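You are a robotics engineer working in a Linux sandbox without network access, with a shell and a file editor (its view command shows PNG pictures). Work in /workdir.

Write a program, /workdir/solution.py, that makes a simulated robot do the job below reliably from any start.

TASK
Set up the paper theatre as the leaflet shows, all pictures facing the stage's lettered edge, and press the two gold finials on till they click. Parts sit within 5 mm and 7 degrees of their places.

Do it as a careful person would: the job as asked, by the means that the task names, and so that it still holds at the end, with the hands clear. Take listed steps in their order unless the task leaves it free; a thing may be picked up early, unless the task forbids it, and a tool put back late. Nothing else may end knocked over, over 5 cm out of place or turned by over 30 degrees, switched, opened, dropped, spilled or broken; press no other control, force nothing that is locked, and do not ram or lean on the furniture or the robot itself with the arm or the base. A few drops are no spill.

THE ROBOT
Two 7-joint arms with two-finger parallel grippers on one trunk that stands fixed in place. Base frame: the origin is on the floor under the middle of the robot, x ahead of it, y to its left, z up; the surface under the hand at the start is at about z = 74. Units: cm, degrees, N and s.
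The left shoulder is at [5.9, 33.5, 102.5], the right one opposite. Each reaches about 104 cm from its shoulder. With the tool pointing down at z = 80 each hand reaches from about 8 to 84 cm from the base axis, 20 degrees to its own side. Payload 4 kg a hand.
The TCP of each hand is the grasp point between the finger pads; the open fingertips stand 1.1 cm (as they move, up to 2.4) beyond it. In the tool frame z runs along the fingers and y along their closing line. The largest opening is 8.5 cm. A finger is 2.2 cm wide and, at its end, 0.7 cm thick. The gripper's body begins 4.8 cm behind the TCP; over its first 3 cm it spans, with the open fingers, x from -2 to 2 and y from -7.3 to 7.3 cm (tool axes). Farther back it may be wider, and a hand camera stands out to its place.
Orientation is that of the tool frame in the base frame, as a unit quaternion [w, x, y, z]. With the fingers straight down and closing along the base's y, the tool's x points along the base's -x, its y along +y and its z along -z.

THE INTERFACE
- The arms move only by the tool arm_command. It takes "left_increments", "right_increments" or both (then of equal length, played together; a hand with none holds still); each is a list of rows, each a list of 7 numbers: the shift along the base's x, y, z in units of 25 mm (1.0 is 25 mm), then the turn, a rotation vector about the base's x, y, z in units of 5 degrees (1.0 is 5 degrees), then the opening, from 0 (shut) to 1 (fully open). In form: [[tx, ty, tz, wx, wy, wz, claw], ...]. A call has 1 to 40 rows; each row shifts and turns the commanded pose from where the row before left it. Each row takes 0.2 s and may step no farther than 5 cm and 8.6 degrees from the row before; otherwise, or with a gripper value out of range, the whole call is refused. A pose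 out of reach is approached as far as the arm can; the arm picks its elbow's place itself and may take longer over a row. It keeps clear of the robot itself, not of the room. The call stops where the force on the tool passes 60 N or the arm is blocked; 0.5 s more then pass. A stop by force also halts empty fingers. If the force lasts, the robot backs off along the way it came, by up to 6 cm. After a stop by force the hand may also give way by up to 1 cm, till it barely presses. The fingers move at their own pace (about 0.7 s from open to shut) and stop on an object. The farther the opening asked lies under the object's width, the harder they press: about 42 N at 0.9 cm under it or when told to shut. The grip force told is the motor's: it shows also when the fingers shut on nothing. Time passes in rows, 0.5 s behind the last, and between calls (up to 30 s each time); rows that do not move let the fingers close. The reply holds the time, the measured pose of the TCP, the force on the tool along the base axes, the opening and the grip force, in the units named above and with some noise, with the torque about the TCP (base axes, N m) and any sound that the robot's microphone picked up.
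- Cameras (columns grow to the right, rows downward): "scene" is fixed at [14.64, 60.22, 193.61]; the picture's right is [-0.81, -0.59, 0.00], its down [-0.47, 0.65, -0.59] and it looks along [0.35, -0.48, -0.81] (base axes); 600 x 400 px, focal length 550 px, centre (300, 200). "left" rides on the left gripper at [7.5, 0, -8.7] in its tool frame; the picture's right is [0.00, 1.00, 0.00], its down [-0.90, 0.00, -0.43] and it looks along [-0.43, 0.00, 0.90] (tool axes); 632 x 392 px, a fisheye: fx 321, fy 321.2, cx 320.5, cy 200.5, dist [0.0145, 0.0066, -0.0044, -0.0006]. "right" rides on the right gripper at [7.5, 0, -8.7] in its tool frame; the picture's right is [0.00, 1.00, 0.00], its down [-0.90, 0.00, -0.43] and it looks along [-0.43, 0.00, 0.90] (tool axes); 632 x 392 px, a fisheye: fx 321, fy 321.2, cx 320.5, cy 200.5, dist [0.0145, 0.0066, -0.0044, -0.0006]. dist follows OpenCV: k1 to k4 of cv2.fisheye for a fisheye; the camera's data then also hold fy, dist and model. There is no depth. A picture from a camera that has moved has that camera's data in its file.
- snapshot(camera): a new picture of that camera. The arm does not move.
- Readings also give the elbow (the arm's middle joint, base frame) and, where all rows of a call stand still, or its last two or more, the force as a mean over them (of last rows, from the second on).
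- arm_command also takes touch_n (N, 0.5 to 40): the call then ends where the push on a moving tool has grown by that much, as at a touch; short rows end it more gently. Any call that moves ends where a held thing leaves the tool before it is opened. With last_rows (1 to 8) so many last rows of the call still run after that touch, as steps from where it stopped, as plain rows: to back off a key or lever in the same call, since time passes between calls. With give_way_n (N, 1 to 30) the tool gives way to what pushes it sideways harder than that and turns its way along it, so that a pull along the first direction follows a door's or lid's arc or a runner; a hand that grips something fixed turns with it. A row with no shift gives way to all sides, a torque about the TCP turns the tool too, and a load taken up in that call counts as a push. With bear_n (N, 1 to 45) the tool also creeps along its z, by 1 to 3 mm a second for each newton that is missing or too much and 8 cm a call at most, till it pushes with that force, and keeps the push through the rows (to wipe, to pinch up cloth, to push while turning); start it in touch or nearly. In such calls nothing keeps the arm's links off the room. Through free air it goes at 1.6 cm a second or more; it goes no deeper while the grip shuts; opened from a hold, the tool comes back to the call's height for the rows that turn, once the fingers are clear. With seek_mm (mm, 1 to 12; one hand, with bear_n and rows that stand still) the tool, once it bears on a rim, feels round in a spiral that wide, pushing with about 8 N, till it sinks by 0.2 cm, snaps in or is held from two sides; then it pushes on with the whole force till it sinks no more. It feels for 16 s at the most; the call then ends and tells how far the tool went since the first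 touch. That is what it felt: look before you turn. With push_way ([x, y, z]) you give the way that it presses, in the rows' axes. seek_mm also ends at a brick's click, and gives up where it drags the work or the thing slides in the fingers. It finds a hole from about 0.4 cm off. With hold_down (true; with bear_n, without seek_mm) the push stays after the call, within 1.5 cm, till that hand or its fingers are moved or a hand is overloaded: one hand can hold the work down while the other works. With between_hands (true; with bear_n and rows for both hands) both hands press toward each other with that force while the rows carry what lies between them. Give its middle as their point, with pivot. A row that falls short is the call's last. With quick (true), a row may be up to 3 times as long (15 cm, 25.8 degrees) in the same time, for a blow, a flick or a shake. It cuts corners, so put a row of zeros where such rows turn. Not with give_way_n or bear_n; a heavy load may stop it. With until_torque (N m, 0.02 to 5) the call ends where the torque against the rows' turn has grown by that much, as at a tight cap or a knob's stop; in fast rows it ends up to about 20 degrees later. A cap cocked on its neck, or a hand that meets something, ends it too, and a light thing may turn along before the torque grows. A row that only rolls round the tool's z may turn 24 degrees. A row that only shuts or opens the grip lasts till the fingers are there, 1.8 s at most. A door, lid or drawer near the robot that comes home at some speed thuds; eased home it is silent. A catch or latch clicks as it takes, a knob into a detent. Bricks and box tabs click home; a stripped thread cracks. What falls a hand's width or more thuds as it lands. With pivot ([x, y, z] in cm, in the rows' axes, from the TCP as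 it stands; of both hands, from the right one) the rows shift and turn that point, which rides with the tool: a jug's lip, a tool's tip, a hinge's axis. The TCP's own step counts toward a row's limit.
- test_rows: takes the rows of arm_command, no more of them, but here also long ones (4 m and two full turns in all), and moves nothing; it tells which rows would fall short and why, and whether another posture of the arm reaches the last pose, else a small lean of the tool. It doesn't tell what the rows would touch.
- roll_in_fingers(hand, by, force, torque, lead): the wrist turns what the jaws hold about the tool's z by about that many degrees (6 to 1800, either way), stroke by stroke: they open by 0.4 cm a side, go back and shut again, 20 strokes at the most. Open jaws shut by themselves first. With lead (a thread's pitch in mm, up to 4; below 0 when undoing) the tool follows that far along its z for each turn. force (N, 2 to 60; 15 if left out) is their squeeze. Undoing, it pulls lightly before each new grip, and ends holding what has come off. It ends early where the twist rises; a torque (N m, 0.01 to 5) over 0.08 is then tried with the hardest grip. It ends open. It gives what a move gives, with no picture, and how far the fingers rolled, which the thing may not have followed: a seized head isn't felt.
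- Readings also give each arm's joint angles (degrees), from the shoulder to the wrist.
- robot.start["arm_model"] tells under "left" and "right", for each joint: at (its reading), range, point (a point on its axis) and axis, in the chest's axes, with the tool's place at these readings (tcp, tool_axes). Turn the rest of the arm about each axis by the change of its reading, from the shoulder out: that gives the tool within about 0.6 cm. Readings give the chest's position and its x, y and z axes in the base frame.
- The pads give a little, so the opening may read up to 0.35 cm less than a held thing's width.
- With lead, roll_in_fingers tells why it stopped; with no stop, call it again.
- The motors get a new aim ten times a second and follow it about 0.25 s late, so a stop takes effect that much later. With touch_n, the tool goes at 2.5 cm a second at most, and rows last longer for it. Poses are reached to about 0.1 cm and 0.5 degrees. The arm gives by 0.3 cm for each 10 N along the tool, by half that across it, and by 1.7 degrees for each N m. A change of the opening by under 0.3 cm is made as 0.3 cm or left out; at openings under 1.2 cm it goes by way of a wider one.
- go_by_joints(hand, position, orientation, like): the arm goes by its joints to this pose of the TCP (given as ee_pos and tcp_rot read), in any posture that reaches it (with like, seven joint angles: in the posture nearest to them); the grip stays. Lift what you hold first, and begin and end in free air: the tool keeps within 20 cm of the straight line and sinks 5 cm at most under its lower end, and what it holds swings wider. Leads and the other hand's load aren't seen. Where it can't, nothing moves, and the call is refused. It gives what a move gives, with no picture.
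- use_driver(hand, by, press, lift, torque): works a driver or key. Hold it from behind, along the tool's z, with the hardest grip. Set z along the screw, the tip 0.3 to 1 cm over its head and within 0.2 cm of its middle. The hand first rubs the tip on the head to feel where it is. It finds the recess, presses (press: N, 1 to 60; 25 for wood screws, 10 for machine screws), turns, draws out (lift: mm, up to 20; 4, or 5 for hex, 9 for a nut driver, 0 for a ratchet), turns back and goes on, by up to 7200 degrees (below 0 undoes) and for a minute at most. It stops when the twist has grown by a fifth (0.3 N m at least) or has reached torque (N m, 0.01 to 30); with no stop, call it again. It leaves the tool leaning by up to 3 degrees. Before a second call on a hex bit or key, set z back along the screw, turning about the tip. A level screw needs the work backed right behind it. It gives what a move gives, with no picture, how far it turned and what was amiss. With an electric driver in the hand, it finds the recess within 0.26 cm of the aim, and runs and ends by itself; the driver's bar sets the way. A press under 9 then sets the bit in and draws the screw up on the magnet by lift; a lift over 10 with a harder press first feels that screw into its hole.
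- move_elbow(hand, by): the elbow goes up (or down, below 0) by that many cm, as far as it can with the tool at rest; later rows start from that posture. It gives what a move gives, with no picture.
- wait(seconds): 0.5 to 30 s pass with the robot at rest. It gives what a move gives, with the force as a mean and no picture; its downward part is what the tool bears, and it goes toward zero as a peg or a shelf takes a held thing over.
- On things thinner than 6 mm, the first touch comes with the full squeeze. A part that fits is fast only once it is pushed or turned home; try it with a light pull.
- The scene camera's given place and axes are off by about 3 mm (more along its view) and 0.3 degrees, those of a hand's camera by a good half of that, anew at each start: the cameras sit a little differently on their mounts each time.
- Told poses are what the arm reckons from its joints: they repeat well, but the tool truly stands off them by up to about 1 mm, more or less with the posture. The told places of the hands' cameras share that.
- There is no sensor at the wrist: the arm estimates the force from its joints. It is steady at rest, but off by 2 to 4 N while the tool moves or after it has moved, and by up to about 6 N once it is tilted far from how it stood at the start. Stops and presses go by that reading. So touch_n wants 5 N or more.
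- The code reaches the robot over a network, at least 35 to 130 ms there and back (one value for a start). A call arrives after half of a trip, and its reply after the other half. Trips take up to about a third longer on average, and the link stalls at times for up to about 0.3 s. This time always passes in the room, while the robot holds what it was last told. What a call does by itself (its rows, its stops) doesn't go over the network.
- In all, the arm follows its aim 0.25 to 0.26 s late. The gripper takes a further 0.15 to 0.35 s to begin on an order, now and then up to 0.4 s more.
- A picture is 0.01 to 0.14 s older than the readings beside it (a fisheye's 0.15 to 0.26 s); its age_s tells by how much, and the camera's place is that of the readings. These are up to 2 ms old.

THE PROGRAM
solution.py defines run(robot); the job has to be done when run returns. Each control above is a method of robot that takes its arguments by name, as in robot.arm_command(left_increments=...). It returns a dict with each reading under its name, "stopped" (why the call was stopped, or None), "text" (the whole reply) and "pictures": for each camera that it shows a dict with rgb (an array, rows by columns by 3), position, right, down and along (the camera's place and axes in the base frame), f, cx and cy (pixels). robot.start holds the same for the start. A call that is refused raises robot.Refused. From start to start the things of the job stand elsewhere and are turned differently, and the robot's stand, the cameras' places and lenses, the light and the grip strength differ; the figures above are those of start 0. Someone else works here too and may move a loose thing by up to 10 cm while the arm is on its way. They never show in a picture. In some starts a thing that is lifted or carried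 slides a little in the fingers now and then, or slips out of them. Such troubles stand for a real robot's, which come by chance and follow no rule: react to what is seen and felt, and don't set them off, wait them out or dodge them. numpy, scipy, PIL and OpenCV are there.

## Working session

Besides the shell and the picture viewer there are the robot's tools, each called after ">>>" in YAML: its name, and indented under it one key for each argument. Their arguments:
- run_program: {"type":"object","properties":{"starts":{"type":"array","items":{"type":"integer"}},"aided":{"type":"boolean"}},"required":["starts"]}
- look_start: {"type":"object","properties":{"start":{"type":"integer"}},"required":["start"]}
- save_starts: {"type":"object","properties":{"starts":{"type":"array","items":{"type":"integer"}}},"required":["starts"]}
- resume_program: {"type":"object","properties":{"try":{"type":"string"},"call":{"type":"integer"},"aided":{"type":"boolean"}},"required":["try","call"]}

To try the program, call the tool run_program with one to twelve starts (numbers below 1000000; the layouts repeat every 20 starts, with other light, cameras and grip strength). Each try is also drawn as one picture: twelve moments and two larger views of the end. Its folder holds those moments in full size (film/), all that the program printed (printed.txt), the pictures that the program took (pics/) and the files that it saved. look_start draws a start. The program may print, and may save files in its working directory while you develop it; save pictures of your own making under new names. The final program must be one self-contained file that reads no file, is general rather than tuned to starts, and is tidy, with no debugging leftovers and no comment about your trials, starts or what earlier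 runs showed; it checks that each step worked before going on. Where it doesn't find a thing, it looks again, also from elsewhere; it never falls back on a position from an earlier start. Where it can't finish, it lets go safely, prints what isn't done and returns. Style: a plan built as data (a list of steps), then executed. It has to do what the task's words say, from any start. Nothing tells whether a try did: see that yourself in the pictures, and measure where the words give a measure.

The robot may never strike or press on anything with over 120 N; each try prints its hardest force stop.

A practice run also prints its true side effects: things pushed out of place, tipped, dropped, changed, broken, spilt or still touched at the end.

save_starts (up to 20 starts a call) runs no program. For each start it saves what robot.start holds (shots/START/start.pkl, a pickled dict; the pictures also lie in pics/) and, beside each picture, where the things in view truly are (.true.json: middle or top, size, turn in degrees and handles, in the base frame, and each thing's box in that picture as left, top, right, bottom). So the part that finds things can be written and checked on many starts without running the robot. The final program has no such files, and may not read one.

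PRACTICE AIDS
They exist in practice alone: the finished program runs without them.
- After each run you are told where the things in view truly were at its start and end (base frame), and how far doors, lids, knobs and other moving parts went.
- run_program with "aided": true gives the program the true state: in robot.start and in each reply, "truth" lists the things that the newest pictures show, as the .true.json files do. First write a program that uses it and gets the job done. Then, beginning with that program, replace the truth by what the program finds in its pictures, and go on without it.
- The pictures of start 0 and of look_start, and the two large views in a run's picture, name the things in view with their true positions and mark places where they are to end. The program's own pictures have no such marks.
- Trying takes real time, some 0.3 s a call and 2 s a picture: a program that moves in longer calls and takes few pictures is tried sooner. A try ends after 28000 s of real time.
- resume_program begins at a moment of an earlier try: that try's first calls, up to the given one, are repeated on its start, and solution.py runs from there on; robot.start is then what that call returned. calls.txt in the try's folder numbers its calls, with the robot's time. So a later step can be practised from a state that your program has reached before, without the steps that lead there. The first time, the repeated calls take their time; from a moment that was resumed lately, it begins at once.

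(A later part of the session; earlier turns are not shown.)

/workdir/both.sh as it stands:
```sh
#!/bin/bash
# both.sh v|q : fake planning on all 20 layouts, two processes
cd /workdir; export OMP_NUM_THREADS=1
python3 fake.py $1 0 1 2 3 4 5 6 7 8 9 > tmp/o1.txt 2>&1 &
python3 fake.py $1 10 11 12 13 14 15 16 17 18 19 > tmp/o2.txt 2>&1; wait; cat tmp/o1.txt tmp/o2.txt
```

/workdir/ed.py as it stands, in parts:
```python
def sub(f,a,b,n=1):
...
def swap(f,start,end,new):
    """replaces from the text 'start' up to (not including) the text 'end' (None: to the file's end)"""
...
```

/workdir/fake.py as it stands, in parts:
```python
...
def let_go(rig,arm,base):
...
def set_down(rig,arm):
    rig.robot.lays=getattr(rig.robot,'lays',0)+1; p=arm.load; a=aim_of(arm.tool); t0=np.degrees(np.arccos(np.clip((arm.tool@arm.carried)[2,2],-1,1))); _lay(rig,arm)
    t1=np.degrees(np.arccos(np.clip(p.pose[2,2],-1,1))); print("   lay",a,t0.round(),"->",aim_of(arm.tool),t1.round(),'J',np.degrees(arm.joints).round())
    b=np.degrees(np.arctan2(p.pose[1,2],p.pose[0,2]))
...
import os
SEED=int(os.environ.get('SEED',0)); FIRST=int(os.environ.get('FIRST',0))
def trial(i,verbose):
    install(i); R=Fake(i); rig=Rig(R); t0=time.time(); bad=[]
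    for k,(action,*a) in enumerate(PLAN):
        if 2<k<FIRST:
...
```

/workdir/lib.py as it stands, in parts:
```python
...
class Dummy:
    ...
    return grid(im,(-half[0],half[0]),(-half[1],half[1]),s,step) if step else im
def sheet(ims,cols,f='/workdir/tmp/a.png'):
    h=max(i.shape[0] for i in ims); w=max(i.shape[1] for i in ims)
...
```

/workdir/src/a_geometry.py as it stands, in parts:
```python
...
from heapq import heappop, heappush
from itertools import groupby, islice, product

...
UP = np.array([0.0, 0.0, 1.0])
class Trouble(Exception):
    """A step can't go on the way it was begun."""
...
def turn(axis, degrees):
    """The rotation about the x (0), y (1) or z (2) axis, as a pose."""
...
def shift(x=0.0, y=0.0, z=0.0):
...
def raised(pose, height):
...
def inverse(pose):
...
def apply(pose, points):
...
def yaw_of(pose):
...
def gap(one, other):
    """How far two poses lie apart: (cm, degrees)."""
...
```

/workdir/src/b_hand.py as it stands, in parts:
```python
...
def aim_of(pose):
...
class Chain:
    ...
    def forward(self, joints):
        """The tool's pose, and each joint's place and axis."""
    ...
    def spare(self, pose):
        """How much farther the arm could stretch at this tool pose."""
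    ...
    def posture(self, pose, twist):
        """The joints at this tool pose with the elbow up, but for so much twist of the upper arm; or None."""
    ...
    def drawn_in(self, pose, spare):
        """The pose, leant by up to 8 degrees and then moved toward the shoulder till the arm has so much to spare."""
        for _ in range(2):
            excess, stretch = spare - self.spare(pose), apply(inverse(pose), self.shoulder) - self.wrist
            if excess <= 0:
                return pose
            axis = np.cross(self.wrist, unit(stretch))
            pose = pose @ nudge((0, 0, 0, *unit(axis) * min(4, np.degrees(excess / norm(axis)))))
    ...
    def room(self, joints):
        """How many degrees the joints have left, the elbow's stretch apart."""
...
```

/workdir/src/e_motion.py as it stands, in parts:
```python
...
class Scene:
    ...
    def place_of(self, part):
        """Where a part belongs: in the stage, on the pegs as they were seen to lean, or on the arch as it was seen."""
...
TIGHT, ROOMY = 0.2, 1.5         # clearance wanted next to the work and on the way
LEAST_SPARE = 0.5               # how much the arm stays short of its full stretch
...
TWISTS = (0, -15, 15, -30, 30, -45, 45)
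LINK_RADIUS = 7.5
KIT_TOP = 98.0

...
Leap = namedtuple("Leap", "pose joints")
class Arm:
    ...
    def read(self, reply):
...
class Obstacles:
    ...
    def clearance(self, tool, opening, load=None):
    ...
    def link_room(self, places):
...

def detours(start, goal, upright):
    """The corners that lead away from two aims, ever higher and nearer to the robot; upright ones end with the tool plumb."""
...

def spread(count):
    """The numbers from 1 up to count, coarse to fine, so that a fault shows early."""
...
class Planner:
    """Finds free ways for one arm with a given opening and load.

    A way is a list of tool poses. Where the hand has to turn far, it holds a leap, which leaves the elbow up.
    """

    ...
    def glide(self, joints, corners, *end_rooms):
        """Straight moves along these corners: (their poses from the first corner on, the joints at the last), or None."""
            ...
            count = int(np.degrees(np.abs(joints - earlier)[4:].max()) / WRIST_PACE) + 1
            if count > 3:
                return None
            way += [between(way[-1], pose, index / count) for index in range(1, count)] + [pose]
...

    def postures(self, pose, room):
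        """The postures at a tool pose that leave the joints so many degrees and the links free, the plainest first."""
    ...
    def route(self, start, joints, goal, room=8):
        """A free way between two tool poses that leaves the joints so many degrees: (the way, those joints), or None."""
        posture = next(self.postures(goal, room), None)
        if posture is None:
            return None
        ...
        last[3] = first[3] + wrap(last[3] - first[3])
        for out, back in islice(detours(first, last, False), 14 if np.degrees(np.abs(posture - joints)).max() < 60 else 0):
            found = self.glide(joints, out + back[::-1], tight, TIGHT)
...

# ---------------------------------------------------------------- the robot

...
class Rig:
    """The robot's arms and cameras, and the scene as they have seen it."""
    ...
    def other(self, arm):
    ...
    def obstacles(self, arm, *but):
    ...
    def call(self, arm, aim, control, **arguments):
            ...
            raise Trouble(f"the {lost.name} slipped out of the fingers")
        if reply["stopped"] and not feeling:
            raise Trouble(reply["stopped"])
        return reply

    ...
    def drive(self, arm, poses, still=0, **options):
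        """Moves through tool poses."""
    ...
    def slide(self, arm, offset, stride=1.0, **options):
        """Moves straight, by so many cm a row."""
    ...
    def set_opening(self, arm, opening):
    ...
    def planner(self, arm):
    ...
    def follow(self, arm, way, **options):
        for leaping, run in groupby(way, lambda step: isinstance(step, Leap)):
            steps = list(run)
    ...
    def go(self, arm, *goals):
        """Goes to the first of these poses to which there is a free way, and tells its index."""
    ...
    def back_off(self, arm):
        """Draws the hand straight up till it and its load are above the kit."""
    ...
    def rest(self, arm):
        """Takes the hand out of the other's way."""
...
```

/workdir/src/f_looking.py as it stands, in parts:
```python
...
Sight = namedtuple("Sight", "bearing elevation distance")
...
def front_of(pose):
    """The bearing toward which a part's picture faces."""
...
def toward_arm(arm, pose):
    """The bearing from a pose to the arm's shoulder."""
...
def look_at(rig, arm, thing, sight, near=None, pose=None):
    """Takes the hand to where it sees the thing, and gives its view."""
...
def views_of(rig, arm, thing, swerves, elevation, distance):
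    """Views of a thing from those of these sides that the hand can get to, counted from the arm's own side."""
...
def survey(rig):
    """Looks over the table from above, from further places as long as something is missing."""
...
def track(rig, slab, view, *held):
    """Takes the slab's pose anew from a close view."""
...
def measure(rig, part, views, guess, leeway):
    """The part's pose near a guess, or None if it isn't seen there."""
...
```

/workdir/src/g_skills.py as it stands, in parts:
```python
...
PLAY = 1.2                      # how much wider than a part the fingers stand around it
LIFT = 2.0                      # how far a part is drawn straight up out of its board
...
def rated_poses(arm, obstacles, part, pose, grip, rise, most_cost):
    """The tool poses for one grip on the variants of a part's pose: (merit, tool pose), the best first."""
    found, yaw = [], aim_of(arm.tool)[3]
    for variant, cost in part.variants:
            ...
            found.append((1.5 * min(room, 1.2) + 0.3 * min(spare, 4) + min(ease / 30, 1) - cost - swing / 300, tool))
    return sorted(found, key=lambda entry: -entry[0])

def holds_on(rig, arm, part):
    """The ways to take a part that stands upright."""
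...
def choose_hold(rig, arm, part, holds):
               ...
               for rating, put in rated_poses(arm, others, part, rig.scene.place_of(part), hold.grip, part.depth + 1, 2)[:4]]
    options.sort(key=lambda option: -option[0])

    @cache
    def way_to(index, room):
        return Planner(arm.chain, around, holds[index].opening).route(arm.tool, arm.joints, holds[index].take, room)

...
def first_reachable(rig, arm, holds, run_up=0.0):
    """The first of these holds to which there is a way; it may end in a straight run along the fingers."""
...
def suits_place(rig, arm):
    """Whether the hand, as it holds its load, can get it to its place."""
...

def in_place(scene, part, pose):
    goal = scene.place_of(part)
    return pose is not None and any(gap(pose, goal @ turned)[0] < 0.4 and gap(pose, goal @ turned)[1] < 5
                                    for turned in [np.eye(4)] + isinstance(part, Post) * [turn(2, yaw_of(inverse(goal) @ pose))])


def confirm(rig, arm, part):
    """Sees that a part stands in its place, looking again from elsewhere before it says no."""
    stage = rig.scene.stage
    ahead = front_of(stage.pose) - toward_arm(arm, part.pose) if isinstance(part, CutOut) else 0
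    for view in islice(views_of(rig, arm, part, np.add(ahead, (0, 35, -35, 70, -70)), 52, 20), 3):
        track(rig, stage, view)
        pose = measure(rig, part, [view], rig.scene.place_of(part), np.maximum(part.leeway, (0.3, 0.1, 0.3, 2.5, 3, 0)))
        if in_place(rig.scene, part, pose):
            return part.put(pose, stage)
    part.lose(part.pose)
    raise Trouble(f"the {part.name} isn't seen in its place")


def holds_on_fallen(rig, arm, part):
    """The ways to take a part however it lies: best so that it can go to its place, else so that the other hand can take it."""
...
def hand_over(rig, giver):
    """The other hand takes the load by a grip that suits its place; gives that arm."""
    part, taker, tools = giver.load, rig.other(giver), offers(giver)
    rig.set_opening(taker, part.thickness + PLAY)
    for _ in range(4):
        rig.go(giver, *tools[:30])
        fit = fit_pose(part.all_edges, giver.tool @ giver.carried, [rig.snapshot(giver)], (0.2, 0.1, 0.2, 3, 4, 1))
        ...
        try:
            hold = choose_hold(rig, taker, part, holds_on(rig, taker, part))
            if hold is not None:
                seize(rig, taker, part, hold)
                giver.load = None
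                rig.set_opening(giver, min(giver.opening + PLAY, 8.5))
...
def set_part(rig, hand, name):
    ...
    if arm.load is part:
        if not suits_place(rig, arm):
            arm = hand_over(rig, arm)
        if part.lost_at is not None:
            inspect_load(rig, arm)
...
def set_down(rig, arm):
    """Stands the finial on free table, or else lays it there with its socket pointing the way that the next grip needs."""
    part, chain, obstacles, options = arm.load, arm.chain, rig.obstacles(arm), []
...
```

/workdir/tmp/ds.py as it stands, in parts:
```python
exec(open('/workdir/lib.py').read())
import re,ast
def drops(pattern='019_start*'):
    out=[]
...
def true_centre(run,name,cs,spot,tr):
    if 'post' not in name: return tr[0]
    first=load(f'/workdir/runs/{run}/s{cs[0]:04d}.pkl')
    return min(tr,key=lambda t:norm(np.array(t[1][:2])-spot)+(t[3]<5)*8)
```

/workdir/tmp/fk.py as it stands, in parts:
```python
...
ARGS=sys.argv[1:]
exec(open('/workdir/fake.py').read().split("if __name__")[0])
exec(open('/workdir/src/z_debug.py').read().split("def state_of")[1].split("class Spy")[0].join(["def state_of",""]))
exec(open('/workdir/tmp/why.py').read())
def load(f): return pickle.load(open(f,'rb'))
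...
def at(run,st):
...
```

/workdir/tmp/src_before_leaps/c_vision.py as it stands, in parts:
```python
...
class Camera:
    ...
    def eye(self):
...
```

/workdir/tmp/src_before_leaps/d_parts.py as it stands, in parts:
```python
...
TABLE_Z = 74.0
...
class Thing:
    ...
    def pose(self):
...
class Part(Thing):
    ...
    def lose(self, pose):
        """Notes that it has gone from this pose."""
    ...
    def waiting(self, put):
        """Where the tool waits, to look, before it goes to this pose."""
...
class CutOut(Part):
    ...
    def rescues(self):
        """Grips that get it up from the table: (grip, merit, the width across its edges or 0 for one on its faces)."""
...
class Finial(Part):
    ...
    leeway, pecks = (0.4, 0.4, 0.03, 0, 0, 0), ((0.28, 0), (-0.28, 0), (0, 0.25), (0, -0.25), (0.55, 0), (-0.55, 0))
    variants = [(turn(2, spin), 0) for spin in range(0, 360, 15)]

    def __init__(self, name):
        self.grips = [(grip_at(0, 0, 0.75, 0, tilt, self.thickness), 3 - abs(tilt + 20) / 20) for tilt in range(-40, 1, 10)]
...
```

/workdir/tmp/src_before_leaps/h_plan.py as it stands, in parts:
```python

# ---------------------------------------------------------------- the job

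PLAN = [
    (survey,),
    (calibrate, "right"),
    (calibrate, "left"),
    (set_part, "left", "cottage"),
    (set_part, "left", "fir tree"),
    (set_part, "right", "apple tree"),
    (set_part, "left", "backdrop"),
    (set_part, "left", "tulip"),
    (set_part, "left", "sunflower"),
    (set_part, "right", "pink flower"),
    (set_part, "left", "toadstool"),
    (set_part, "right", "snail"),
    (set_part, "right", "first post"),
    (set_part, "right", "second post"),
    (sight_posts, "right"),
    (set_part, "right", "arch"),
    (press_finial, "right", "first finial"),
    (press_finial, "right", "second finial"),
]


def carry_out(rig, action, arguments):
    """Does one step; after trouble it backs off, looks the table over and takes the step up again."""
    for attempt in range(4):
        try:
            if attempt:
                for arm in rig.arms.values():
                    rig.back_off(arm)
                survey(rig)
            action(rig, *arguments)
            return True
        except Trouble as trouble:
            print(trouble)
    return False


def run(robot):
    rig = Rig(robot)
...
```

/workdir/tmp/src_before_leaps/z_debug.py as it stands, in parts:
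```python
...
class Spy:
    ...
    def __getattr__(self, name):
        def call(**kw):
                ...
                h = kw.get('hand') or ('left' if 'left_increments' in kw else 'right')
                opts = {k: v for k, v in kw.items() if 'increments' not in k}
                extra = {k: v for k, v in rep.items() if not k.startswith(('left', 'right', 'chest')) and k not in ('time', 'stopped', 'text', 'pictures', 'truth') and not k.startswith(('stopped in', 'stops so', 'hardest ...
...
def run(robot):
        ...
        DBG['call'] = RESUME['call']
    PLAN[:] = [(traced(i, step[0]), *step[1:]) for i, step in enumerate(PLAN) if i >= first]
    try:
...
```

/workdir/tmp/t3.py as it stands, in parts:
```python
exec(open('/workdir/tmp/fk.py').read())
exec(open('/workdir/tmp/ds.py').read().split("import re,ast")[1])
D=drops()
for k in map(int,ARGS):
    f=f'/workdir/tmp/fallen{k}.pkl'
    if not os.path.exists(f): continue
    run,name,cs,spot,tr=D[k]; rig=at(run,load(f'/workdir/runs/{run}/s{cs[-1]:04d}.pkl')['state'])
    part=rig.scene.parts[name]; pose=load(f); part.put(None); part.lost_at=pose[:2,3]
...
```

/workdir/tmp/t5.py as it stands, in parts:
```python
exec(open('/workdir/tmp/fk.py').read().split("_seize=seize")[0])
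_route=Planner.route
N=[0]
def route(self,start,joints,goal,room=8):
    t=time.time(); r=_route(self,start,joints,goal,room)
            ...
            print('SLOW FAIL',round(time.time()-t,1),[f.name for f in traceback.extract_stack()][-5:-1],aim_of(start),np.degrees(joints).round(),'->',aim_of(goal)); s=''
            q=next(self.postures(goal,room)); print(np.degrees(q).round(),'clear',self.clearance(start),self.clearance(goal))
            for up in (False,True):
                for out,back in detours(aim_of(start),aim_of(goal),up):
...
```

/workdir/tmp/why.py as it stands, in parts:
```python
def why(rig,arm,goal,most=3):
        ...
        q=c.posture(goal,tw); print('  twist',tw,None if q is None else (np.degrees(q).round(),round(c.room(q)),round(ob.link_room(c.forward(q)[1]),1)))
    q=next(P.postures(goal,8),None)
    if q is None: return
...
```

```bash
cd /workdir && cat > tmp/e.py <<'EOF'
from ed import *
swap('e','def detours(start, goal, upright):','def spread(','''def detours(start, goal):
    """The corners that lead away from two aims, ever higher and nearer to the robot."""
    low, found = min(start[2], goal[2]), {}
    for rise, back in sorted(product((0, 1.5, 4, 7, 10, 13, 16, 20, 24, 29, 35), (0, 8, 16, 28)),
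                             key=lambda detour: 2 * detour[0] + 1.5 * detour[1]):
        legs = []
        for x, y, z, *angles in (start, goal):
            height = max(z, min(low + rise, 118))
            legs.append(((x, y, z, *angles), (x, y, height, *angles), (x - np.clip(x - 38, 0, back), y, height, *angles)))
        found[tuple(legs)] = None
    return list(found)


''')
sub('e','''    A way is a list of tool poses. Where the hand has to turn far, it holds a leap, which leaves the elbow up.
''','''    A way is a list of tool poses to glide through. A long one leaps instead where it is in free air, which
    leaves the elbow up; if need be it does so twice, with a halt high above the table.
''')
swap('e','        for out, back in islice(detours(first, last, False)','# ---------------------------------------------------------------- the robot','''        for out, back in detours(first, last)[:14] if np.degrees(np.abs(posture - joints)).max() < 60 else ():
            found = self.glide(joints, out + back[::-1], tight, TIGHT)
            if found and self.chain.room(found[1]) >= room and abs(np.degrees(found[1] - posture)[2]) < 25:
                return found[0][1:], found[1]
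        leave = cache(lambda corners: self.glide(joints, corners, tight, ROOMY))
        arrive = cache(lambda corners: self.glide(posture, corners, TIGHT, ROOMY))
        can_leap = cache(lambda one, other: self.can_leap(np.array(one), np.array(other)))
        middle = (joints + posture) / 2 * (1, 0, 0, 0, 0, 0, 1)
        for halts, (out, back) in product([(), *((middle + np.radians(bends),) for bends in HALTS)], detours(first, last)):
            if leave(out) and arrive(back):
                (rising, one), (sinking, other) = leave(out), arrive(back)
                if self.chain.spare(sinking[-1]) > 1.5 and all(starmap(can_leap, pairwise(map(tuple, (one, *halts, other))))):
                    leaps = [Leap(self.chain.forward(halt)[0], halt) for halt in halts] + [Leap(sinking[-1], other)]
                    return [*rising[1:], *leaps, *sinking[-2::-1]], posture
        return None


''')
sub('e','LINK_RADIUS = 7.5\n','HALTS = ((0, 8, 0, 92, 0, 80, 0), (0, 2, 0, 80, 0, 98, 0))\nLINK_RADIUS = 7.5\n')
sub('a','from itertools import groupby, islice, product','from itertools import groupby, islice, pairwise, product, starmap')
swap('e','        for leaping, run in groupby(','    def go(','''        for leaping, steps in groupby(way, lambda step: isinstance(step, Leap)):
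            if leaping:
                for leap in steps:
                    self.leap(arm, *leap)
            elif self.drive(arm, list(steps), still=0 if options else 1, **options)["stopped"]:
                raise Trouble(f"the {arm.hand} hand touched something on its way")

''')
sub('e','''        if reply["stopped"] and not feeling:
            raise Trouble(reply["stopped"])
''','''        if not feeling and (reply["stopped"] or gap(aim, arm.tool)[0] > 1.5):
            raise Trouble(reply["stopped"] or f"the {arm.hand} arm fell short")
''')
sub('e','''            if count > 3:
                return None''','''            if count > 4:
                return None''')
EOF
PYTHONPATH=$PYTHONPATH:/workdir python3 tmp/e.py; python3 - <<'EOF'
import re
for f in ('tmp/why.py','tmp/t5.py'):
    s=open('/workdir/'+f).read().replace('in (False,True):','in (0,):').replace(',up):','):'); open('/workdir/'+f,'w').write(s)
s=open('/workdir/fake.py').read()
s=s.replace('print("   lay"','VERB and print("   lay"').replace("SEED=int(","VERB=sys.argv[1:2]==['v']\nSEED=int(")
open('/workdir/fake.py','w').write(s)
EOF
cat > tmp/t.py <<'EOF'
exec(open('/workdir/lib.py').read())
c=Rig(Dummy(0)).arms['right'].chain
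for h in HALTS: print(aim_of(c.forward(np.radians(h))[0]))
EOF
python3 tmp/t.py; (./both.sh q > tmp/both.txt 2>&1 &) ; sleep 570; cat tmp/o1.txt tmp/o2.txt | cut -c1-200
```

```text
[  42.83  -32.83  107.74 -179.98   -0.     -0.  ]
[  38.61  -32.83  117.96 -179.98   -0.     -0.  ]
start 0: robot 754 s, cpu 72 s, snaps 85 elbows 53 lays 4 []
start 1: robot 696 s, cpu 68 s, snaps 79 elbows 48 lays 2 []
start 2: robot 790 s, cpu 72 s, snaps 79 elbows 54 lays 2 []
start 3: robot 578 s, cpu 55 s, snaps 79 elbows 36 lays 2 []
start 4: robot 724 s, cpu 63 s, snaps 79 elbows 56 lays 2 []
start 5: robot 716 s, cpu 67 s, snaps 79 elbows 47 lays 2 []
start 6: robot 710 s, cpu 52 s, snaps 79 elbows 49 lays 2 []
start 7: robot 595 s, cpu 44 s, snaps 82 elbows 38 lays 3 []
start 8: robot 600 s, cpu 48 s, snaps 76 elbows 32 lays 1 []
no leaflet
start 10: robot 639 s, cpu 68 s, snaps 79 elbows 42 lays 2 []
start 11: robot 617 s, cpu 52 s, snaps 82 elbows 35 lays 3 []
start 12: robot 756 s, cpu 60 s, snaps 79 elbows 50 lays 2 []
   TROUBLE ['right', 'first post'] the right hand finds no grip for the first post 
start 13: robot 631 s, cpu 81 s, snaps 75 elbows 44 lays 2 ["['right', 'first post']: the right hand finds no grip for the first post"]
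start 14: robot 590 s, cpu 42 s, snaps 82 elbows 34 lays 3 []
start 15: robot 646 s, cpu 57 s, snaps 82 elbows 42 lays 3 []
start 16: robot 547 s, cpu 45 s, snaps 79 elbows 29 lays 2 []
start 17: robot 758 s, cpu 71 s, snaps 82 elbows 43 lays 3 []
start 18: robot 608 s, cpu 53 s, snaps 79 elbows 35 lays 2 []
```

```bash
cd /workdir && cat > tmp/t6.py <<'EOF'
exec(open('/workdir/tmp/fk.py').read().split("_seize=seize")[0])
_ch=choose_hold
def choose_hold(rig,arm,part,holds):
    r=_ch(rig,arm,part,holds)
    if r is None:
        print(part.name,'holds',len(holds),'wall',rig.scene.wall,part.pose[:3,3],rig.scene.place_of(part)[:3,3])
        others=rig.obstacles(arm,part)
        for h in holds:
            puts=rated_poses(arm, others, part, rig.scene.place_of(part), h.grip, part.depth + 1, 2)
            P=Planner(arm.chain,rig.obstacles(arm),h.opening); L=Planner(arm.chain, others, part.thickness, apply(inverse(h.grip), part.points))
            t=P.route(arm.tool,arm.joints,h.take,10)
            print(aim_of(h.take),t and np.degrees(t[1]).round(),[(aim_of(p)[3:5].round(),next(L.postures(part.waiting(p),10),None) is not None, t and bool(L.route(raised(h.take,LIFT),t[1],part.waiting(p),10))) for _,p in puts[:4]])
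        sys.exit()
    return r
for i in ARGS: trial(int(i),False)
EOF
sleep 20; tail -n1 tmp/o1.txt tmp/o2.txt; python3 tmp/t6.py 13 | cut -c1-260
```

```text
==> tmp/o1.txt <==
start 8: robot 600 s, cpu 48 s, snaps 76 elbows 32 lays 1 []

==> tmp/o2.txt <==
start 19: robot 568 s, cpu 42 s, snaps 79 elbows 34 lays 2 []
first post holds 12 wall -59.0 [ 64.8 -35.3  74.4] [78.6 -4.9 74.8]
[ 64.8 -35.3  89.9   8.    0.    0. ] [   5.   45.   15.   67.  -11.   69. -162.] []
[ 64.8 -35.3  89.9  28.    0.    0. ] None []
[ 64.8 -35.3  89.9 -12.    0.    0. ] [-15.  48. -28.  66.  21.  71. 157.] []
[ 64.9 -35.2  89.9  48.  -15.    0. ] None []
[ 64.9 -35.4  89.9 -52.  -15.    0. ] None []
[ 64.8 -35.1  89.9  88.  -15.    0. ] None []
[ 64.6 -35.3  89.9   8.   15.    0. ] [   5.   36.   15.   88.  -18.   44. -155.] []
[ 64.6 -35.4  89.9  28.   15.    0. ] None []
[ 64.6 -35.3  89.9 -12.   15.    0. ] [-16.  38. -25.  87.  27.  46. 149.] []
[ 64.6 -35.5  89.8  48.   30.    0. ] None [(array([11., 30.]), True, None), (array([31., 30.]), True, None), (array([-9., 30.]), True, None), (array([51., 30.]), True, None)]
[ 64.7 -35.6  89.8  68.   30.    0. ] None [(array([11., 30.]), True, None), (array([31., 30.]), True, None), (array([-9., 30.]), True, None), (array([51., 30.]), True, None)]
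[ 64.6 -35.1  89.8 -52.   30.    0. ] None [(array([11., 30.]), True, None), (array([31., 30.]), True, None), (array([-9., 30.]), True, None), (array([51., 30.]), True, None)]
```

```bash
cd /workdir && pkill -f fake.py; cat > tmp/e.py <<'EOF'
from ed import *
swap('g','    found, yaw = [], aim_of(arm.tool)[3]','    return sorted(found','''    found, planner = [], Planner(arm.chain, obstacles, part.thickness + PLAY)
    for variant, cost in part.variants:
        tool = pose @ variant @ grip
        spare = arm.chain.spare(raised(tool, rise))
        if cost > most_cost or spare < LEAST_SPARE + 0.1 or cost and any(merit > 4 - cost for merit, _ in found):
            continue
        room = planner.clearance(tool)
        joints = planner.posture(tool, 10) if room > TIGHT + 0.05 else None
        if joints is not None:
            ease, swing = min(arm.chain.room(joints) / 30, 1), np.abs(joints - arm.joints).max() / 6
            found.append((1.5 * min(room, 1.2) + 0.3 * min(spare, 4) + ease - swing - cost, tool))
''')
swap('g','    @cache\n    def way_to(index, room):','    return None\n\n\ndef first_r','''    way_to = cache(lambda index: Planner(arm.chain, around, holds[index].opening).route(arm.tool, arm.joints, holds[index].take))
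    for _, index, put in options[:40]:
        hold, there = holds[index], way_to(index)
        laden = Planner(arm.chain, others, part.thickness, apply(inverse(hold.grip), part.points))
        if there and laden.route(raised(hold.take, LIFT), there[1], part.waiting(put), 10):
            return hold._replace(way=there[0])
''')
sub('g','    options.sort(key=lambda option: -option[0])\n\n','    options.sort(key=lambda option: -option[0])\n')
swap('e','    def postures(self, pose, room):','    def route(','''    def posture(self, pose, room):
        """The plainest posture at a tool pose that leaves the joints so many degrees and the links free, or None."""
        for twist in TWISTS if self.chain.spare(pose) >= LEAST_SPARE and self.chain.ease(pose) > -20 else ():
            joints = self.chain.posture(pose, twist)
            if joints is not None and self.chain.room(joints) >= room and self.obstacles.link_room(self.chain.forward(joints)[1]) > 0:
                return joints
        return None

''')
sub('e','''        posture = next(self.postures(goal, room), None)
''','''        posture = self.posture(goal, room) if self.clearance(goal) >= TIGHT else None
''')
EOF
PYTHONPATH=$PYTHONPATH:/workdir python3 tmp/e.py; sed -i 's/next(self.postures(goal,room))/self.posture(goal,room)/' tmp/t5.py; sed -i 's/next(P.postures(goal,8),None)/P.posture(goal,8)/' tmp/why.py; export OMP_NUM_THREADS=1; (timeout 300 python3 tmp/t5.py 9 > tmp/o1.txt 2>&1 & timeout 300 python3 fake.py v 13 > tmp/o2.txt 2>&1; wait; cut -c1-220 tmp/o1.txt; cut -c1-200 tmp/o2.txt | tail -9)
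```

```text
no leaflet
SLOW FAIL 0.6 ['find_finial', 'views_of', 'look_at', 'route'] [  66.8  -24.5  101.4 -152.   -20.     0. ] [ 1. 30. -4. 75. -7. 56. 26.] -> [  63.6  -18.1   79.5 -152.   -40.     0. ]
[   8.   44.    0.  115. -143.   22.  161.] clear 2.0 1.4392708978692415
lllbbbbbbbbbbbbbbbbbbbbbbbbbbbbbbbbbbbbbbbbb 
start 9: robot 730 s, cpu 68 s, snaps 79 elbows 49 lays 2 []
  418 cpu  1.3 set_ right first post take [ 64.8 -35.6  89.8  88.   30.    0. ] grip z15.4 spare 10.8 room 1.67 | put [78.4 -5.2 90.2 51.  30.   0. ] spare 7.0 room 2.00 J [  14.   55.   -1.   52.  -2
  440 cpu  2.3 set_ right second post take [ 71.8 -35.5  89.9  48.    0.    0. ] grip z15.5 spare 4.9 room 2.00 | put [54.  -9.7 90.2 71.   0.  -0. ] spare 16.5 room 2.00 J [  28.   37.    5.   81.   
  454 cpu  1.7 sigh right 
  516 cpu  4.2 set_ right arch take [ 61.2 -43.   80.8 178.   10.    0. ] grip z4.0 spare 11.3 room 2.00 | put [66.1 -7.3 95.5 11.  10.   0. ] spare 8.6 room 2.00 J [ 24.  44.  -0.  58.   2.  68. 166.
   lay [ 60.1 -17.8  78.7 100.   32.    0. ] 90.0 -> [ 33.6 -28.   78.5  -0.  -60.    0. ] 2.0 J [ -3.  66. -15.  83.   4.  92. 167.]
  594 cpu  7.5 pres right first finial take [ 32.6 -28.6  76.9 -45.  -30.    0. ] grip z1.4 spare 35.2 room 0.50 | put [  77.9   -5.5   95.3 -139.   -30.     0. ] spare 7.5 room 0.35 J [ 16.  50.   0.
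   lay [ 64.6 -27.6  80.4   5.    8.   -0. ] 95.0 -> [ 33.5 -22.7  78.2 -24.  -72.    0. ] 15.0 J [-12.  74. -17.  81. -11.  94. 158.]
  668 cpu  5.2 pres right second finial take [ 32.5 -22.1  77.  -15.  -20.    0. ] grip z1.5 spare 35.3 room 0.59 | put [  53.5   -9.8   95.4 -169.   -20.    -0. ] spare 25.1 room 0.78 J [ 30.  23.   
start 13: robot 668 s, cpu 69 s, snaps 79 elbows 43 lays 2 []
```

```bash
cd /workdir && export OMP_NUM_THREADS=1; (timeout 560 python3 tmp/t3.py 0 1 2 3 4 5 6 7 8 9 12 14 15 17 18 19 20 21 > tmp/o1.txt 2>&1 &  timeout 560 python3 tmp/t3.py 22 23 24 25 26 27 28 30 32 33 34 35 36 37 38 39 40 41 42 > tmp/o2.txt 2>&1; wait; cat tmp/o1.txt tmp/o2.txt | grep -v seize | paste - - | sed 's/019_start//; s/  */ /g' | cut -c1-230)
```

```text
0 110 cottage [61.6 6.5 77.2] up [ 0.9 -0.5 0. ] front [-0. -0. -1.]	 OK robot 94 cpu 4
1 110 fir tree [66.9 15.5 75.8] up [-0.7 -0.7 0.1] front [-0. -0.2 -1. ]	 OK robot 79 cpu 4
2 110 apple tree [ 67.4 -22.4 75.9] up [-0.7 0.7 -0.1] front [ 0. -0.2 -1. ]	 OK robot 81 cpu 5
3 110 tulip [55.4 9.7 74.1] up [-0.6 0.8 0. ] front [-0. 0. -1.]	 OK robot 79 cpu 4
4 110 sunflower [63.6 12.5 76.7] up [-0.8 -0.6 0.1] front [ 0. -0.2 -1. ]	 OK robot 75 cpu 4
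5 110 toadstool [56.7 14.2 74.7] up [-0.2 0.5 0.8] front [-0.9 -0.4 -0. ]	 OK robot 47 cpu 4
6 110 first post [ 59.4 -22.8 76.3] up [0.3 1. 0.1] front [ 0. 0.1 -1. ]	 OK robot 70 cpu 4
7 110 second post [ 53.8 -32.3 76.2] up [-0.6 0.8 0. ] front [ 0. 0. -1.]	 TROUBLE the second post can't be handed over robot 42 cpu 4 ['set_part', 'hand_over']
8 110 arch [ 58.4 -38.2 76.4] up [ 0.1 -0. 1. ] front [-0.2 1. 0. ]	 OK robot 56 cpu 2
9 111 cottage [68.9 21.1 74.2] up [ 1. -0. 0.] front [-0. 0. 1.]	 TROUBLE no hand finds a grip on the fallen cottage robot 7 cpu 0 ['set_part', 'gather']
12 111 tulip [60.8 27. 75.7] up [ 1. -0.1 0. ] front [-0. 0. 1.]	 OK robot 86 cpu 32
14 111 first post [ 63.9 -21.9 76.2] up [-0.5 0.9 0.1] front [-0.2 0.1 -1. ]	 OK robot 64 cpu 7
15 111 second post [ 63.7 -22. 76.3] up [-0.4 0.9 0.1] front [-0. 0.1 -1. ]	 OK robot 61 cpu 15
17 112 fir tree [65. 19.6 75.9] up [-0.7 -0.7 -0.1] front [ 0. -0.2 1. ]	 OK robot 78 cpu 3
18 112 apple tree [54.8 -4. 77.2] up [0.1 0.7 0.7] front [-0.1 -0.7 0.7]	 OK robot 60 cpu 4
19 112 tulip [59.4 23.3 75.8] up [-1. -0. -0.] front [ 0. 0. -1.]	 OK robot 85 cpu 4
20 112 pink flower [ 62.8 -19.5 74.2] up [-0.1 1. -0. ] front [0. 0. 1.]	 OK robot 58 cpu 9
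21 112 toadstool [53.9 27.9 75.8] up [1. 0. 0.] front [-0. 0.1 1. ]	 OK robot 71 cpu 5
22 112 first post [ 70. -19.7 74.8] up [ 0.5 0.8 -0. ] front [-0. 0. -1.]	 OK robot 79 cpu 4
23 112 second post [ 72. -37.8 76.2] up [-0.6 0.8 0. ] front [-0. 0. -1.]	 TROUBLE the second post can't be handed over robot 56 cpu 5 ['set_part', 'hand_over']
24 112 arch [ 57.1 -26.4 77.7] up [-0.9 0.2 -0.4] front [ 0.4 -0.1 -0.9]	 TROUBLE the arch can't be handed over robot 37 cpu 8 ['set_part', 'hand_over']
25 113 cottage [77.7 10.5 76.9] up [-1. -0.2 -0. ] front [-0. 0. -1.]	 TROUBLE no hand finds a grip on the fallen cottage robot 4 cpu 0 ['set_part', 'gather']
26 113 fir tree [68.6 34. 75.6] up [-0. -0. 1.] front [-1. -0. -0.]	 OK robot 53 cpu 3
27 113 tulip [60.3 24.7 76.1] up [0.1 0.5 0.9] front [-1. 0.1 0.1]	 OK robot 47 cpu 4
28 113 pink flower [59.3 -7.1 77.2] up [ 0.3 1. -0. ] front [0. 0. 1.]	 OK robot 78 cpu 8
30 113 first post [ 64.8 -35.4 75.7] up [ 0. -0. 1.] front [ 0.9 0.5 -0. ]	 OK robot 57 cpu 4
32 115 apple tree [ 74. -29.6 74.5] up [ 0. -0. 1.] front [-1. -0. 0.]	 OK robot 45 cpu 4
33 115 pink flower [ 69.6 -11.1 77.2] up [-0.5 0.8 0.4] front [-0.2 0.3 -0.9]	 OK robot 96 cpu 5
34 115 toadstool [54.2 17.7 75.6] up [-0. -0. 1.] front [-1. 0.3 0. ]	 OK robot 57 cpu 4
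35 115 first post [ 55.4 -12.5 77.8] up [-0.5 0.8 -0. ] front [ 0. -0. -1.]	 OK robot 66 cpu 8
36 115 second post [ 75.5 -26.4 76.2] up [0. 1. 0.1] front [-0. 0.1 -1. ]	 OK robot 78 cpu 4
37 115 arch [ 64.9 -40.4 75.5] up [-0. -0. 1.] front [ 0. -1. -0.]	 OK robot 46 cpu 3
38 116 cottage [65.1 28.9 77.7] up [ 0.2 -0.6 0.8] front [-0.9 -0.4 -0.1]	 OK robot 54 cpu 3
39 116 fir tree [67.7 21. 75.7] up [-0.2 -1. 0.2] front [-0. 0.2 1. ]	 OK robot 76 cpu 12
40 116 snail [60.7 -2.4 76.9] up [ 1. 0.1 -0. ] front [-0. 0. -1.]	 TROUBLE no hand finds a grip on the fallen snail robot 3 cpu 2 ['set_part', 'gather']
41 116 first post [ 66.2 -35.4 75.4] up [0.1 0.4 0.9] front [-0.1 0.9 -0.4]	 OK robot 46 cpu 5
42 116 arch [ 63.5 -43.5 76.8] up [0. 0. 1.] front [-0.2 1. -0. ]	 OK robot 38 cpu 4
```

```bash
cd /workdir && cat > tmp/t7.py <<'EOF'
exec(open('/workdir/tmp/fk.py').read())
exec(open('/workdir/tmp/ds.py').read().split("import re,ast")[1])
D=drops(); ims=[]
from collections import Counter
for k in map(int,ARGS):
    run,name,cs,spot,tr=D[k]; rig=at(run,load(f'/workdir/runs/{run}/s{cs[-1]:04d}.pkl')['state'])
    part=rig.scene.parts[name]; pose=load(f'/workdir/tmp/fallen{k}.pkl'); part.put(pose); print(k,name,pose[:3,3],true_centre(*D[k]))
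    for arm in rig.arms.values():
        rig.rest(rig.other(arm)); ob=rig.obstacles(arm,part); C=Counter(); rooms=[]
        for grip,merit,pinch in part.rescues():
            take,width=pose@grip,pinch or part.thickness
            if take[2,2]>-.55: C['up']+=1
            elif arm.chain.spare(raised(take,5))<LEAST_SPARE: C['far']+=1
            elif arm.chain.ease(take)<6: C['ease']+=1
            else:
                room = min(ob.clearance(take @ shift(z=-back), width + play) for back, play in ((0, 0), (0, PLAY), (2, PLAY))); rooms.append(round(room,2))
                C['tight' if room<=TIGHT else 'ok']+=1
        print('  ',arm.hand,dict(C),sorted(rooms)[-5:],len(holds_on_fallen(rig,arm,part)))
    best=max(cs,key=lambda c:0); im=load(f'/workdir/runs/{run}/s{cs[0]:04d}.pkl')['picture']['rgb'][:,:,::-1]; ims.append(im)
cv2.imwrite('/workdir/tmp/a.png',np.hstack(ims))
EOF
python3 tmp/t7.py 9 25 40
```

```text
9 cottage [68.9 21.1 74.2] (39, [73.9, 21.1, 74.1], -92.0, 90)
   left {'up': 208, 'tight': 60, 'far': 30} [np.float64(-0.61), np.float64(-0.61), np.float64(-0.61), np.float64(-0.6), np.float64(-0.6)] 0
   right {'up': 208, 'far': 90} [] 0
25 cottage [77.7 10.5 76.9] (40, [66.3, 17.4, 79.1], 168.0, 0)
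   left {'up': 208, 'far': 50, 'tight': 40} [np.float64(0.08), np.float64(0.08), np.float64(0.08), np.float64(0.09), np.float64(0.09)] 0
   right {'up': 208, 'far': 82, 'tight': 8} [np.float64(-0.13), np.float64(-0.13), np.float64(-0.13), np.float64(-0.13), np.float64(-0.13)] 0
40 snail [60.7 -2.4 76.9] (167, [55.0, -10.0, 79.7], -86.0, 0)
   left {'up': 390, 'tight': 180, 'far': 66} [np.float64(-0.06), np.float64(-0.05), np.float64(-0.05), np.float64(-0.04), np.float64(-0.04)] 0
   right {'up': 390, 'tight': 208, 'far': 38} [np.float64(-0.06), np.float64(-0.05), np.float64(-0.05), np.float64(-0.04), np.float64(-0.04)] 0
```

View /workdir/tmp/a.png

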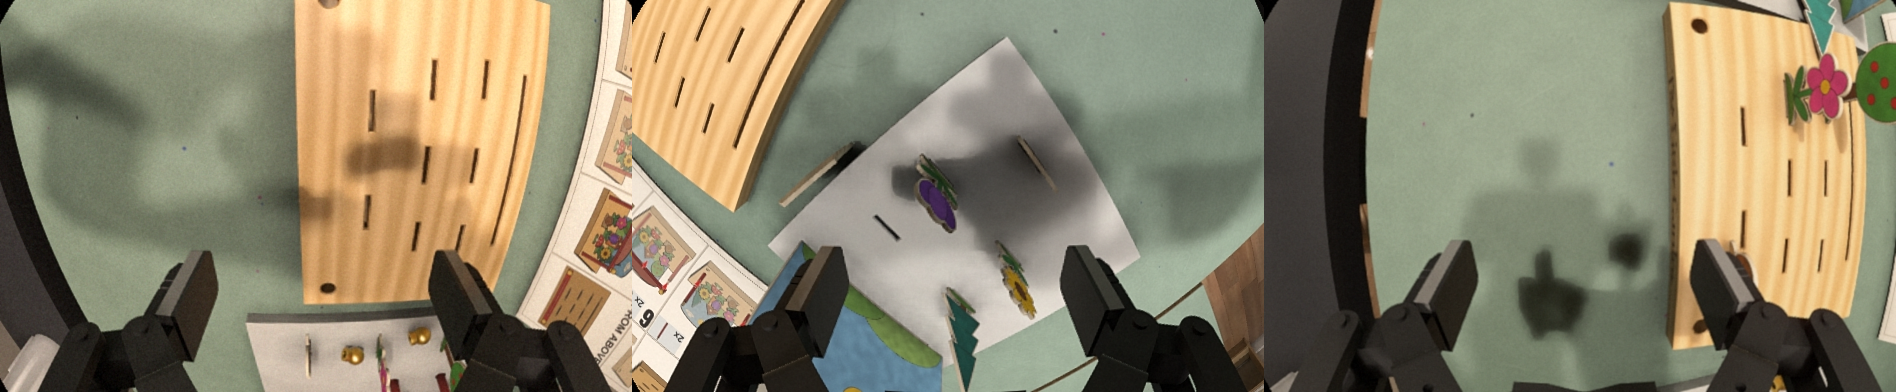

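```bash
cd /workdir && cat > tmp/e.py <<'EOF'
from ed import *
sub('g','''    for _ in range(4):
        rig.go(giver, *tools[:30])''','''    for attempt in range(4):
        rig.go(giver, *tools[:30])''')
sub('g','''            hold = choose_hold(rig, taker, part, holds_on(rig, taker, part))
            if hold is not None:''','''            hold = choose_hold(rig, taker, part, holds_on(rig, taker, part))
            if hold is None and attempt > 1:
                hold = first_reachable(rig, taker, holds_on_fallen(rig, taker, part)[:40], 4.0)
            if hold is not None:''')
sub('g','''"""The other hand takes the load by a grip that suits its place; gives that arm."""''','''"""The other hand takes the load by a grip that suits its place, else so that it can hand it back; gives that arm."""''')
sub('g','''        if not suits_place(rig, arm):
            arm = hand_over(rig, arm)
''','''        for _ in range(2):
            if suits_place(rig, arm):
                break
            arm = hand_over(rig, arm)
''')
swap('g','def in_place(scene, part, pose):','def confirm(','''def in_place(scene, part, pose):
    """Whether a pose is the part's place; a round part may be turned any way about its axis."""
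    if pose is None:
        return False
    off = inverse(scene.place_of(part)) @ pose
    distance, angle = gap(off, np.eye(4) if isinstance(part, CutOut) else turn(2, yaw_of(off)))
    return distance < 0.4 and angle < 5


def seen_in_place(rig, part, view):
    """Whether this view shows the part in its place; notes how it stands there."""
    pose = measure(rig, part, [view], rig.scene.place_of(part), np.maximum(part.leeway, (0.3, 0.1, 0.3, 2.5, 3, 0)))
    if not in_place(rig.scene, part, pose):
        return False
    part.put(pose, rig.scene.stage)
    return True


''')
sub('g','''        pose = measure(rig, part, [view], rig.scene.place_of(part), np.maximum(part.leeway, (0.3, 0.1, 0.3, 2.5, 3, 0)))
        if in_place(rig.scene, part, pose):
            return part.put(pose, stage)
''','''        if seen_in_place(rig, part, view):
            return
''')
sub('g','''"""Stands the finial on free table, or else lays it there with its socket pointing the way that the next grip needs."""''','''"""Stands the load on free table, or else lays it there pointing the way that the next grip on a finial needs."""''')
sub('d','''    variants = [(turn(2, spin), 0) for spin in range(0, 360, 15)]
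''','''    variants = [(turn(2, spin), 0) for spin in range(0, 360, 15)]
    clicks_before = 0               # how many clicks had been heard when it was brought to its peg
''')
open('/workdir/src/h_plan.py','w').write('''

# ---------------------------------------------------------------- the job

def check_theatre(rig):
    """Looks at the whole theatre from in front, and closely at each part that doesn't show there."""
    scene, unsure = rig.scene, list(rig.scene.parts.values())
    for hand, swerve in (("right", 25), ("left", -25)):
        arm = rig.arms[hand]
        rig.rest(rig.other(arm))
        rig.set_opening(arm, 8.5)
        with suppress(Unseen):
            view = look_at(rig, arm, scene.stage, Sight(front_of(scene.stage.pose) + swerve, 55, 36))
            track(rig, scene.stage, view)
            unsure = [part for part in unsure if not seen_in_place(rig, part, view)]
    for part in unsure:
        arm = rig.arms["left" if part.pose[1, 3] > 0 else "right"]
        rig.rest(rig.other(arm))
        if not looks_in_place(rig, arm, part):
            raise Trouble(f"the {part.name} isn't seen in its place")


def clear_hands(rig):
    """Sets down what a hand may still hold, and draws both hands back."""
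    for arm in rig.arms.values():
        if arm.load is not None:
            with suppress(Trouble):
                set_down(rig, arm)
        if arm.load is not None:
            rig.slide(arm, (TABLE_Z - arm.tool[2, 3]) * UP, 0.5, touch_n=6)
            let_go(rig, arm, None)
        rig.back_off(arm)
    for arm in rig.arms.values():
        rig.rest(arm)


PLAN = [
    ("look the table over", survey),
    ("calibrate the right camera", calibrate, "right"),
    ("calibrate the left camera", calibrate, "left"),
    ("set the cottage", set_part, "left", "cottage"),
    ("set the fir tree", set_part, "left", "fir tree"),
    ("set the apple tree", set_part, "right", "apple tree"),
    ("set the backdrop", set_part, "left", "backdrop"),
    ("set the tulip", set_part, "left", "tulip"),
    ("set the sunflower", set_part, "left", "sunflower"),
    ("set the pink flower", set_part, "right", "pink flower"),
    ("set the toadstool", set_part, "left", "toadstool"),
    ("set the snail", set_part, "right", "snail"),
    ("set the first post", set_part, "right", "first post"),
    ("set the second post", set_part, "right", "second post"),
    ("see how the posts lean", sight_posts, "right"),
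    ("set the arch", set_part, "right", "arch"),
    ("press the first finial on", press_finial, "right", "first finial"),
    ("press the second finial on", press_finial, "right", "second finial"),
    ("check the theatre", check_theatre),
    ("clear the hands", clear_hands),
]
ATTEMPTS = 6


def carry_out(rig, action, arguments):
    """Does one step; after trouble it backs off, looks the table over and takes the step up again."""
    for attempt in range(ATTEMPTS):
        try:
            if attempt:
                for arm in rig.arms.values():
                    rig.back_off(arm)
                survey(rig)
            action(rig, *arguments)
            return True
        except Trouble as trouble:
            print(f"Trouble: {trouble}.")
    return False


def run(robot):
    rig = Rig(robot)
    for index, (_, action, *arguments) in enumerate(PLAN):
        if not carry_out(rig, action, arguments):
            with suppress(Trouble):
                clear_hands(rig)
            print(f"Not done: {'; '.join(words for words, *_ in PLAN[index:-1])}.")
            return
    print("The theatre is set up.")
''')
swap('g','def confirm(rig, arm, part):','def holds_on_fallen(','''def looks_in_place(rig, arm, part):
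    """Whether a part stands in its place; looks again from elsewhere before it says no."""
    stage = rig.scene.stage
    ahead = front_of(stage.pose) - toward_arm(arm, part.pose) if isinstance(part, CutOut) else 0
    for view in islice(views_of(rig, arm, part, np.add(ahead, (0, 35, -35, 70, -70)), 52, 20), 3):
        track(rig, stage, view)
        if seen_in_place(rig, part, view):
            return True
    return False


def confirm(rig, arm, part):
    if not looks_in_place(rig, arm, part):
        part.lose(part.pose)
        raise Trouble(f"the {part.name} isn't seen in its place")


''')
sub('z',"PLAN[:] = [(traced(i, step[0]), *step[1:])","PLAN[:] = [(step[0], traced(i, step[1]), *step[2:])")
s=open('/workdir/fake.py').read().replace("for k,(action,*a) in enumerate(PLAN)","for k,(_,action,*a) in enumerate(PLAN)"); open('/workdir/fake.py','w').write(s)
s=open('/workdir/src/z_debug.py').read()
s=s.replace("opts = {k: v for k, v in kw.items() if 'increments' not in k}","opts = {k: v for k, v in kw.items() if 'increments' not in k and k not in ('hand', 'position', 'orientation', 'like')}\n                if 'like' in kw: opts = f\"J {np.round(rep[h + '_joint angles'])}\" + (' LIKEOFF' if np.abs(np.subtract(rep[h + '_joint angles'], kw['like'])).max() > 10 else '')")
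open('/workdir/src/z_debug.py','w').write(s)
EOF
PYTHONPATH=$PYTHONPATH:/workdir python3 tmp/e.py; cat tmp/short.py; export OMP_NUM_THREADS=1; (timeout 560 python3 tmp/t3.py 7 23 > tmp/o1.txt 2>&1 &  FIRST=15 timeout 560 python3 fake.py v 3 8 > tmp/o2.txt 2>&1; wait; cat tmp/o1.txt; grep -v lay tmp/o2.txt | cut -c1-100)
```

```text
PLAN[:] = PLAN[:2] + PLAN[12:]
7 019_start110 second post [ 53.8 -32.3  76.2] up [-0.6  0.8  0. ] front [ 0.  0. -1.]
     seize right [ 49.7 -26.6  78.4 -54.5  -0.1   1.8] pinch 1.4 merit 2.1 grip [  0.    2.2   7.   90.  -90.    0. ]
     seize left [ 40.8   2.7 101.3 -41.3  33.9 -25.7] pinch 1.4 merit 2.0 grip [  0.8  -1.5  11.4 120.   50.    0. ]
     seize right [ 42.6  -8.3  94.8 105.   50.    0. ] pinch 1.4 merit 1.3 grip [ -0.8   1.5   5.4 -60.   50.    0. ]
     TROUBLE the right hand has no free way robot 101 cpu 7 ['set_part', 'insert', 'bring_over', 'go', 'go']
23 019_start112 second post [ 72.  -37.8  76.2] up [-0.6  0.8  0. ] front [-0.  0. -1.]
     seize right [ 67.6 -32.4  78.5 -50.4  -0.3   0. ] pinch 1.4 merit 2.2 grip [  0.    2.2   7.   90.  -90.    0. ]
     seize left [  38.3    1.7  101.4 -124.1   27.8   20.7] pinch 1.4 merit 2.2 grip [-1.2 -1.2 11.4 45.  50.   0. ]
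     seize right [ 42.6  -8.3  94.8 105.   50.   -0. ] pinch 1.4 merit 1.3 grip [   1.2    1.2    5.4 -135.    50.     0. ]
     TROUBLE the right hand has no free way robot 119 cpu 8 ['set_part', 'insert', 'bring_over', 'go', 'go']
    7 cpu  0.7 surv 
   28 cpu  0.2 cali right 
   59 cpu  0.3 cali left 
  101 cpu  2.1 set_ right arch take [  65.3  -40.8   80.8 -180.     0.     0. ] grip z4.0 spare 12.8
  177 cpu  5.7 pres right first finial take [ 32.5 -22.1  77.  -15.  -20.    0. ] grip z1.5 spare 35
  261 cpu  4.3 pres right second finial take [ 32.5 -22.1  77.  -15.  -20.    0. ] grip z1.5 spare 3
  305 cpu  2.7 chec 
  307 cpu  0.0 clea 
    5 cpu  0.2 surv 
   26 cpu  0.2 cali right 
   57 cpu  0.3 cali left 
  122 cpu  3.9 set_ right arch take [ 61.6 -42.6  80.8 176.    0.    0. ] grip z4.0 spare 16.2 room 
  198 cpu  5.5 pres right first finial take [ 32.5 -22.1  77.  -15.  -20.    0. ] grip z1.5 spare 35
  243 cpu  4.1 pres right second finial take [  59.4  -19.1   77.  -101.3  -20.     0. ] grip z1.5 s
  288 cpu  2.3 chec 
  290 cpu  0.0 clea 
```

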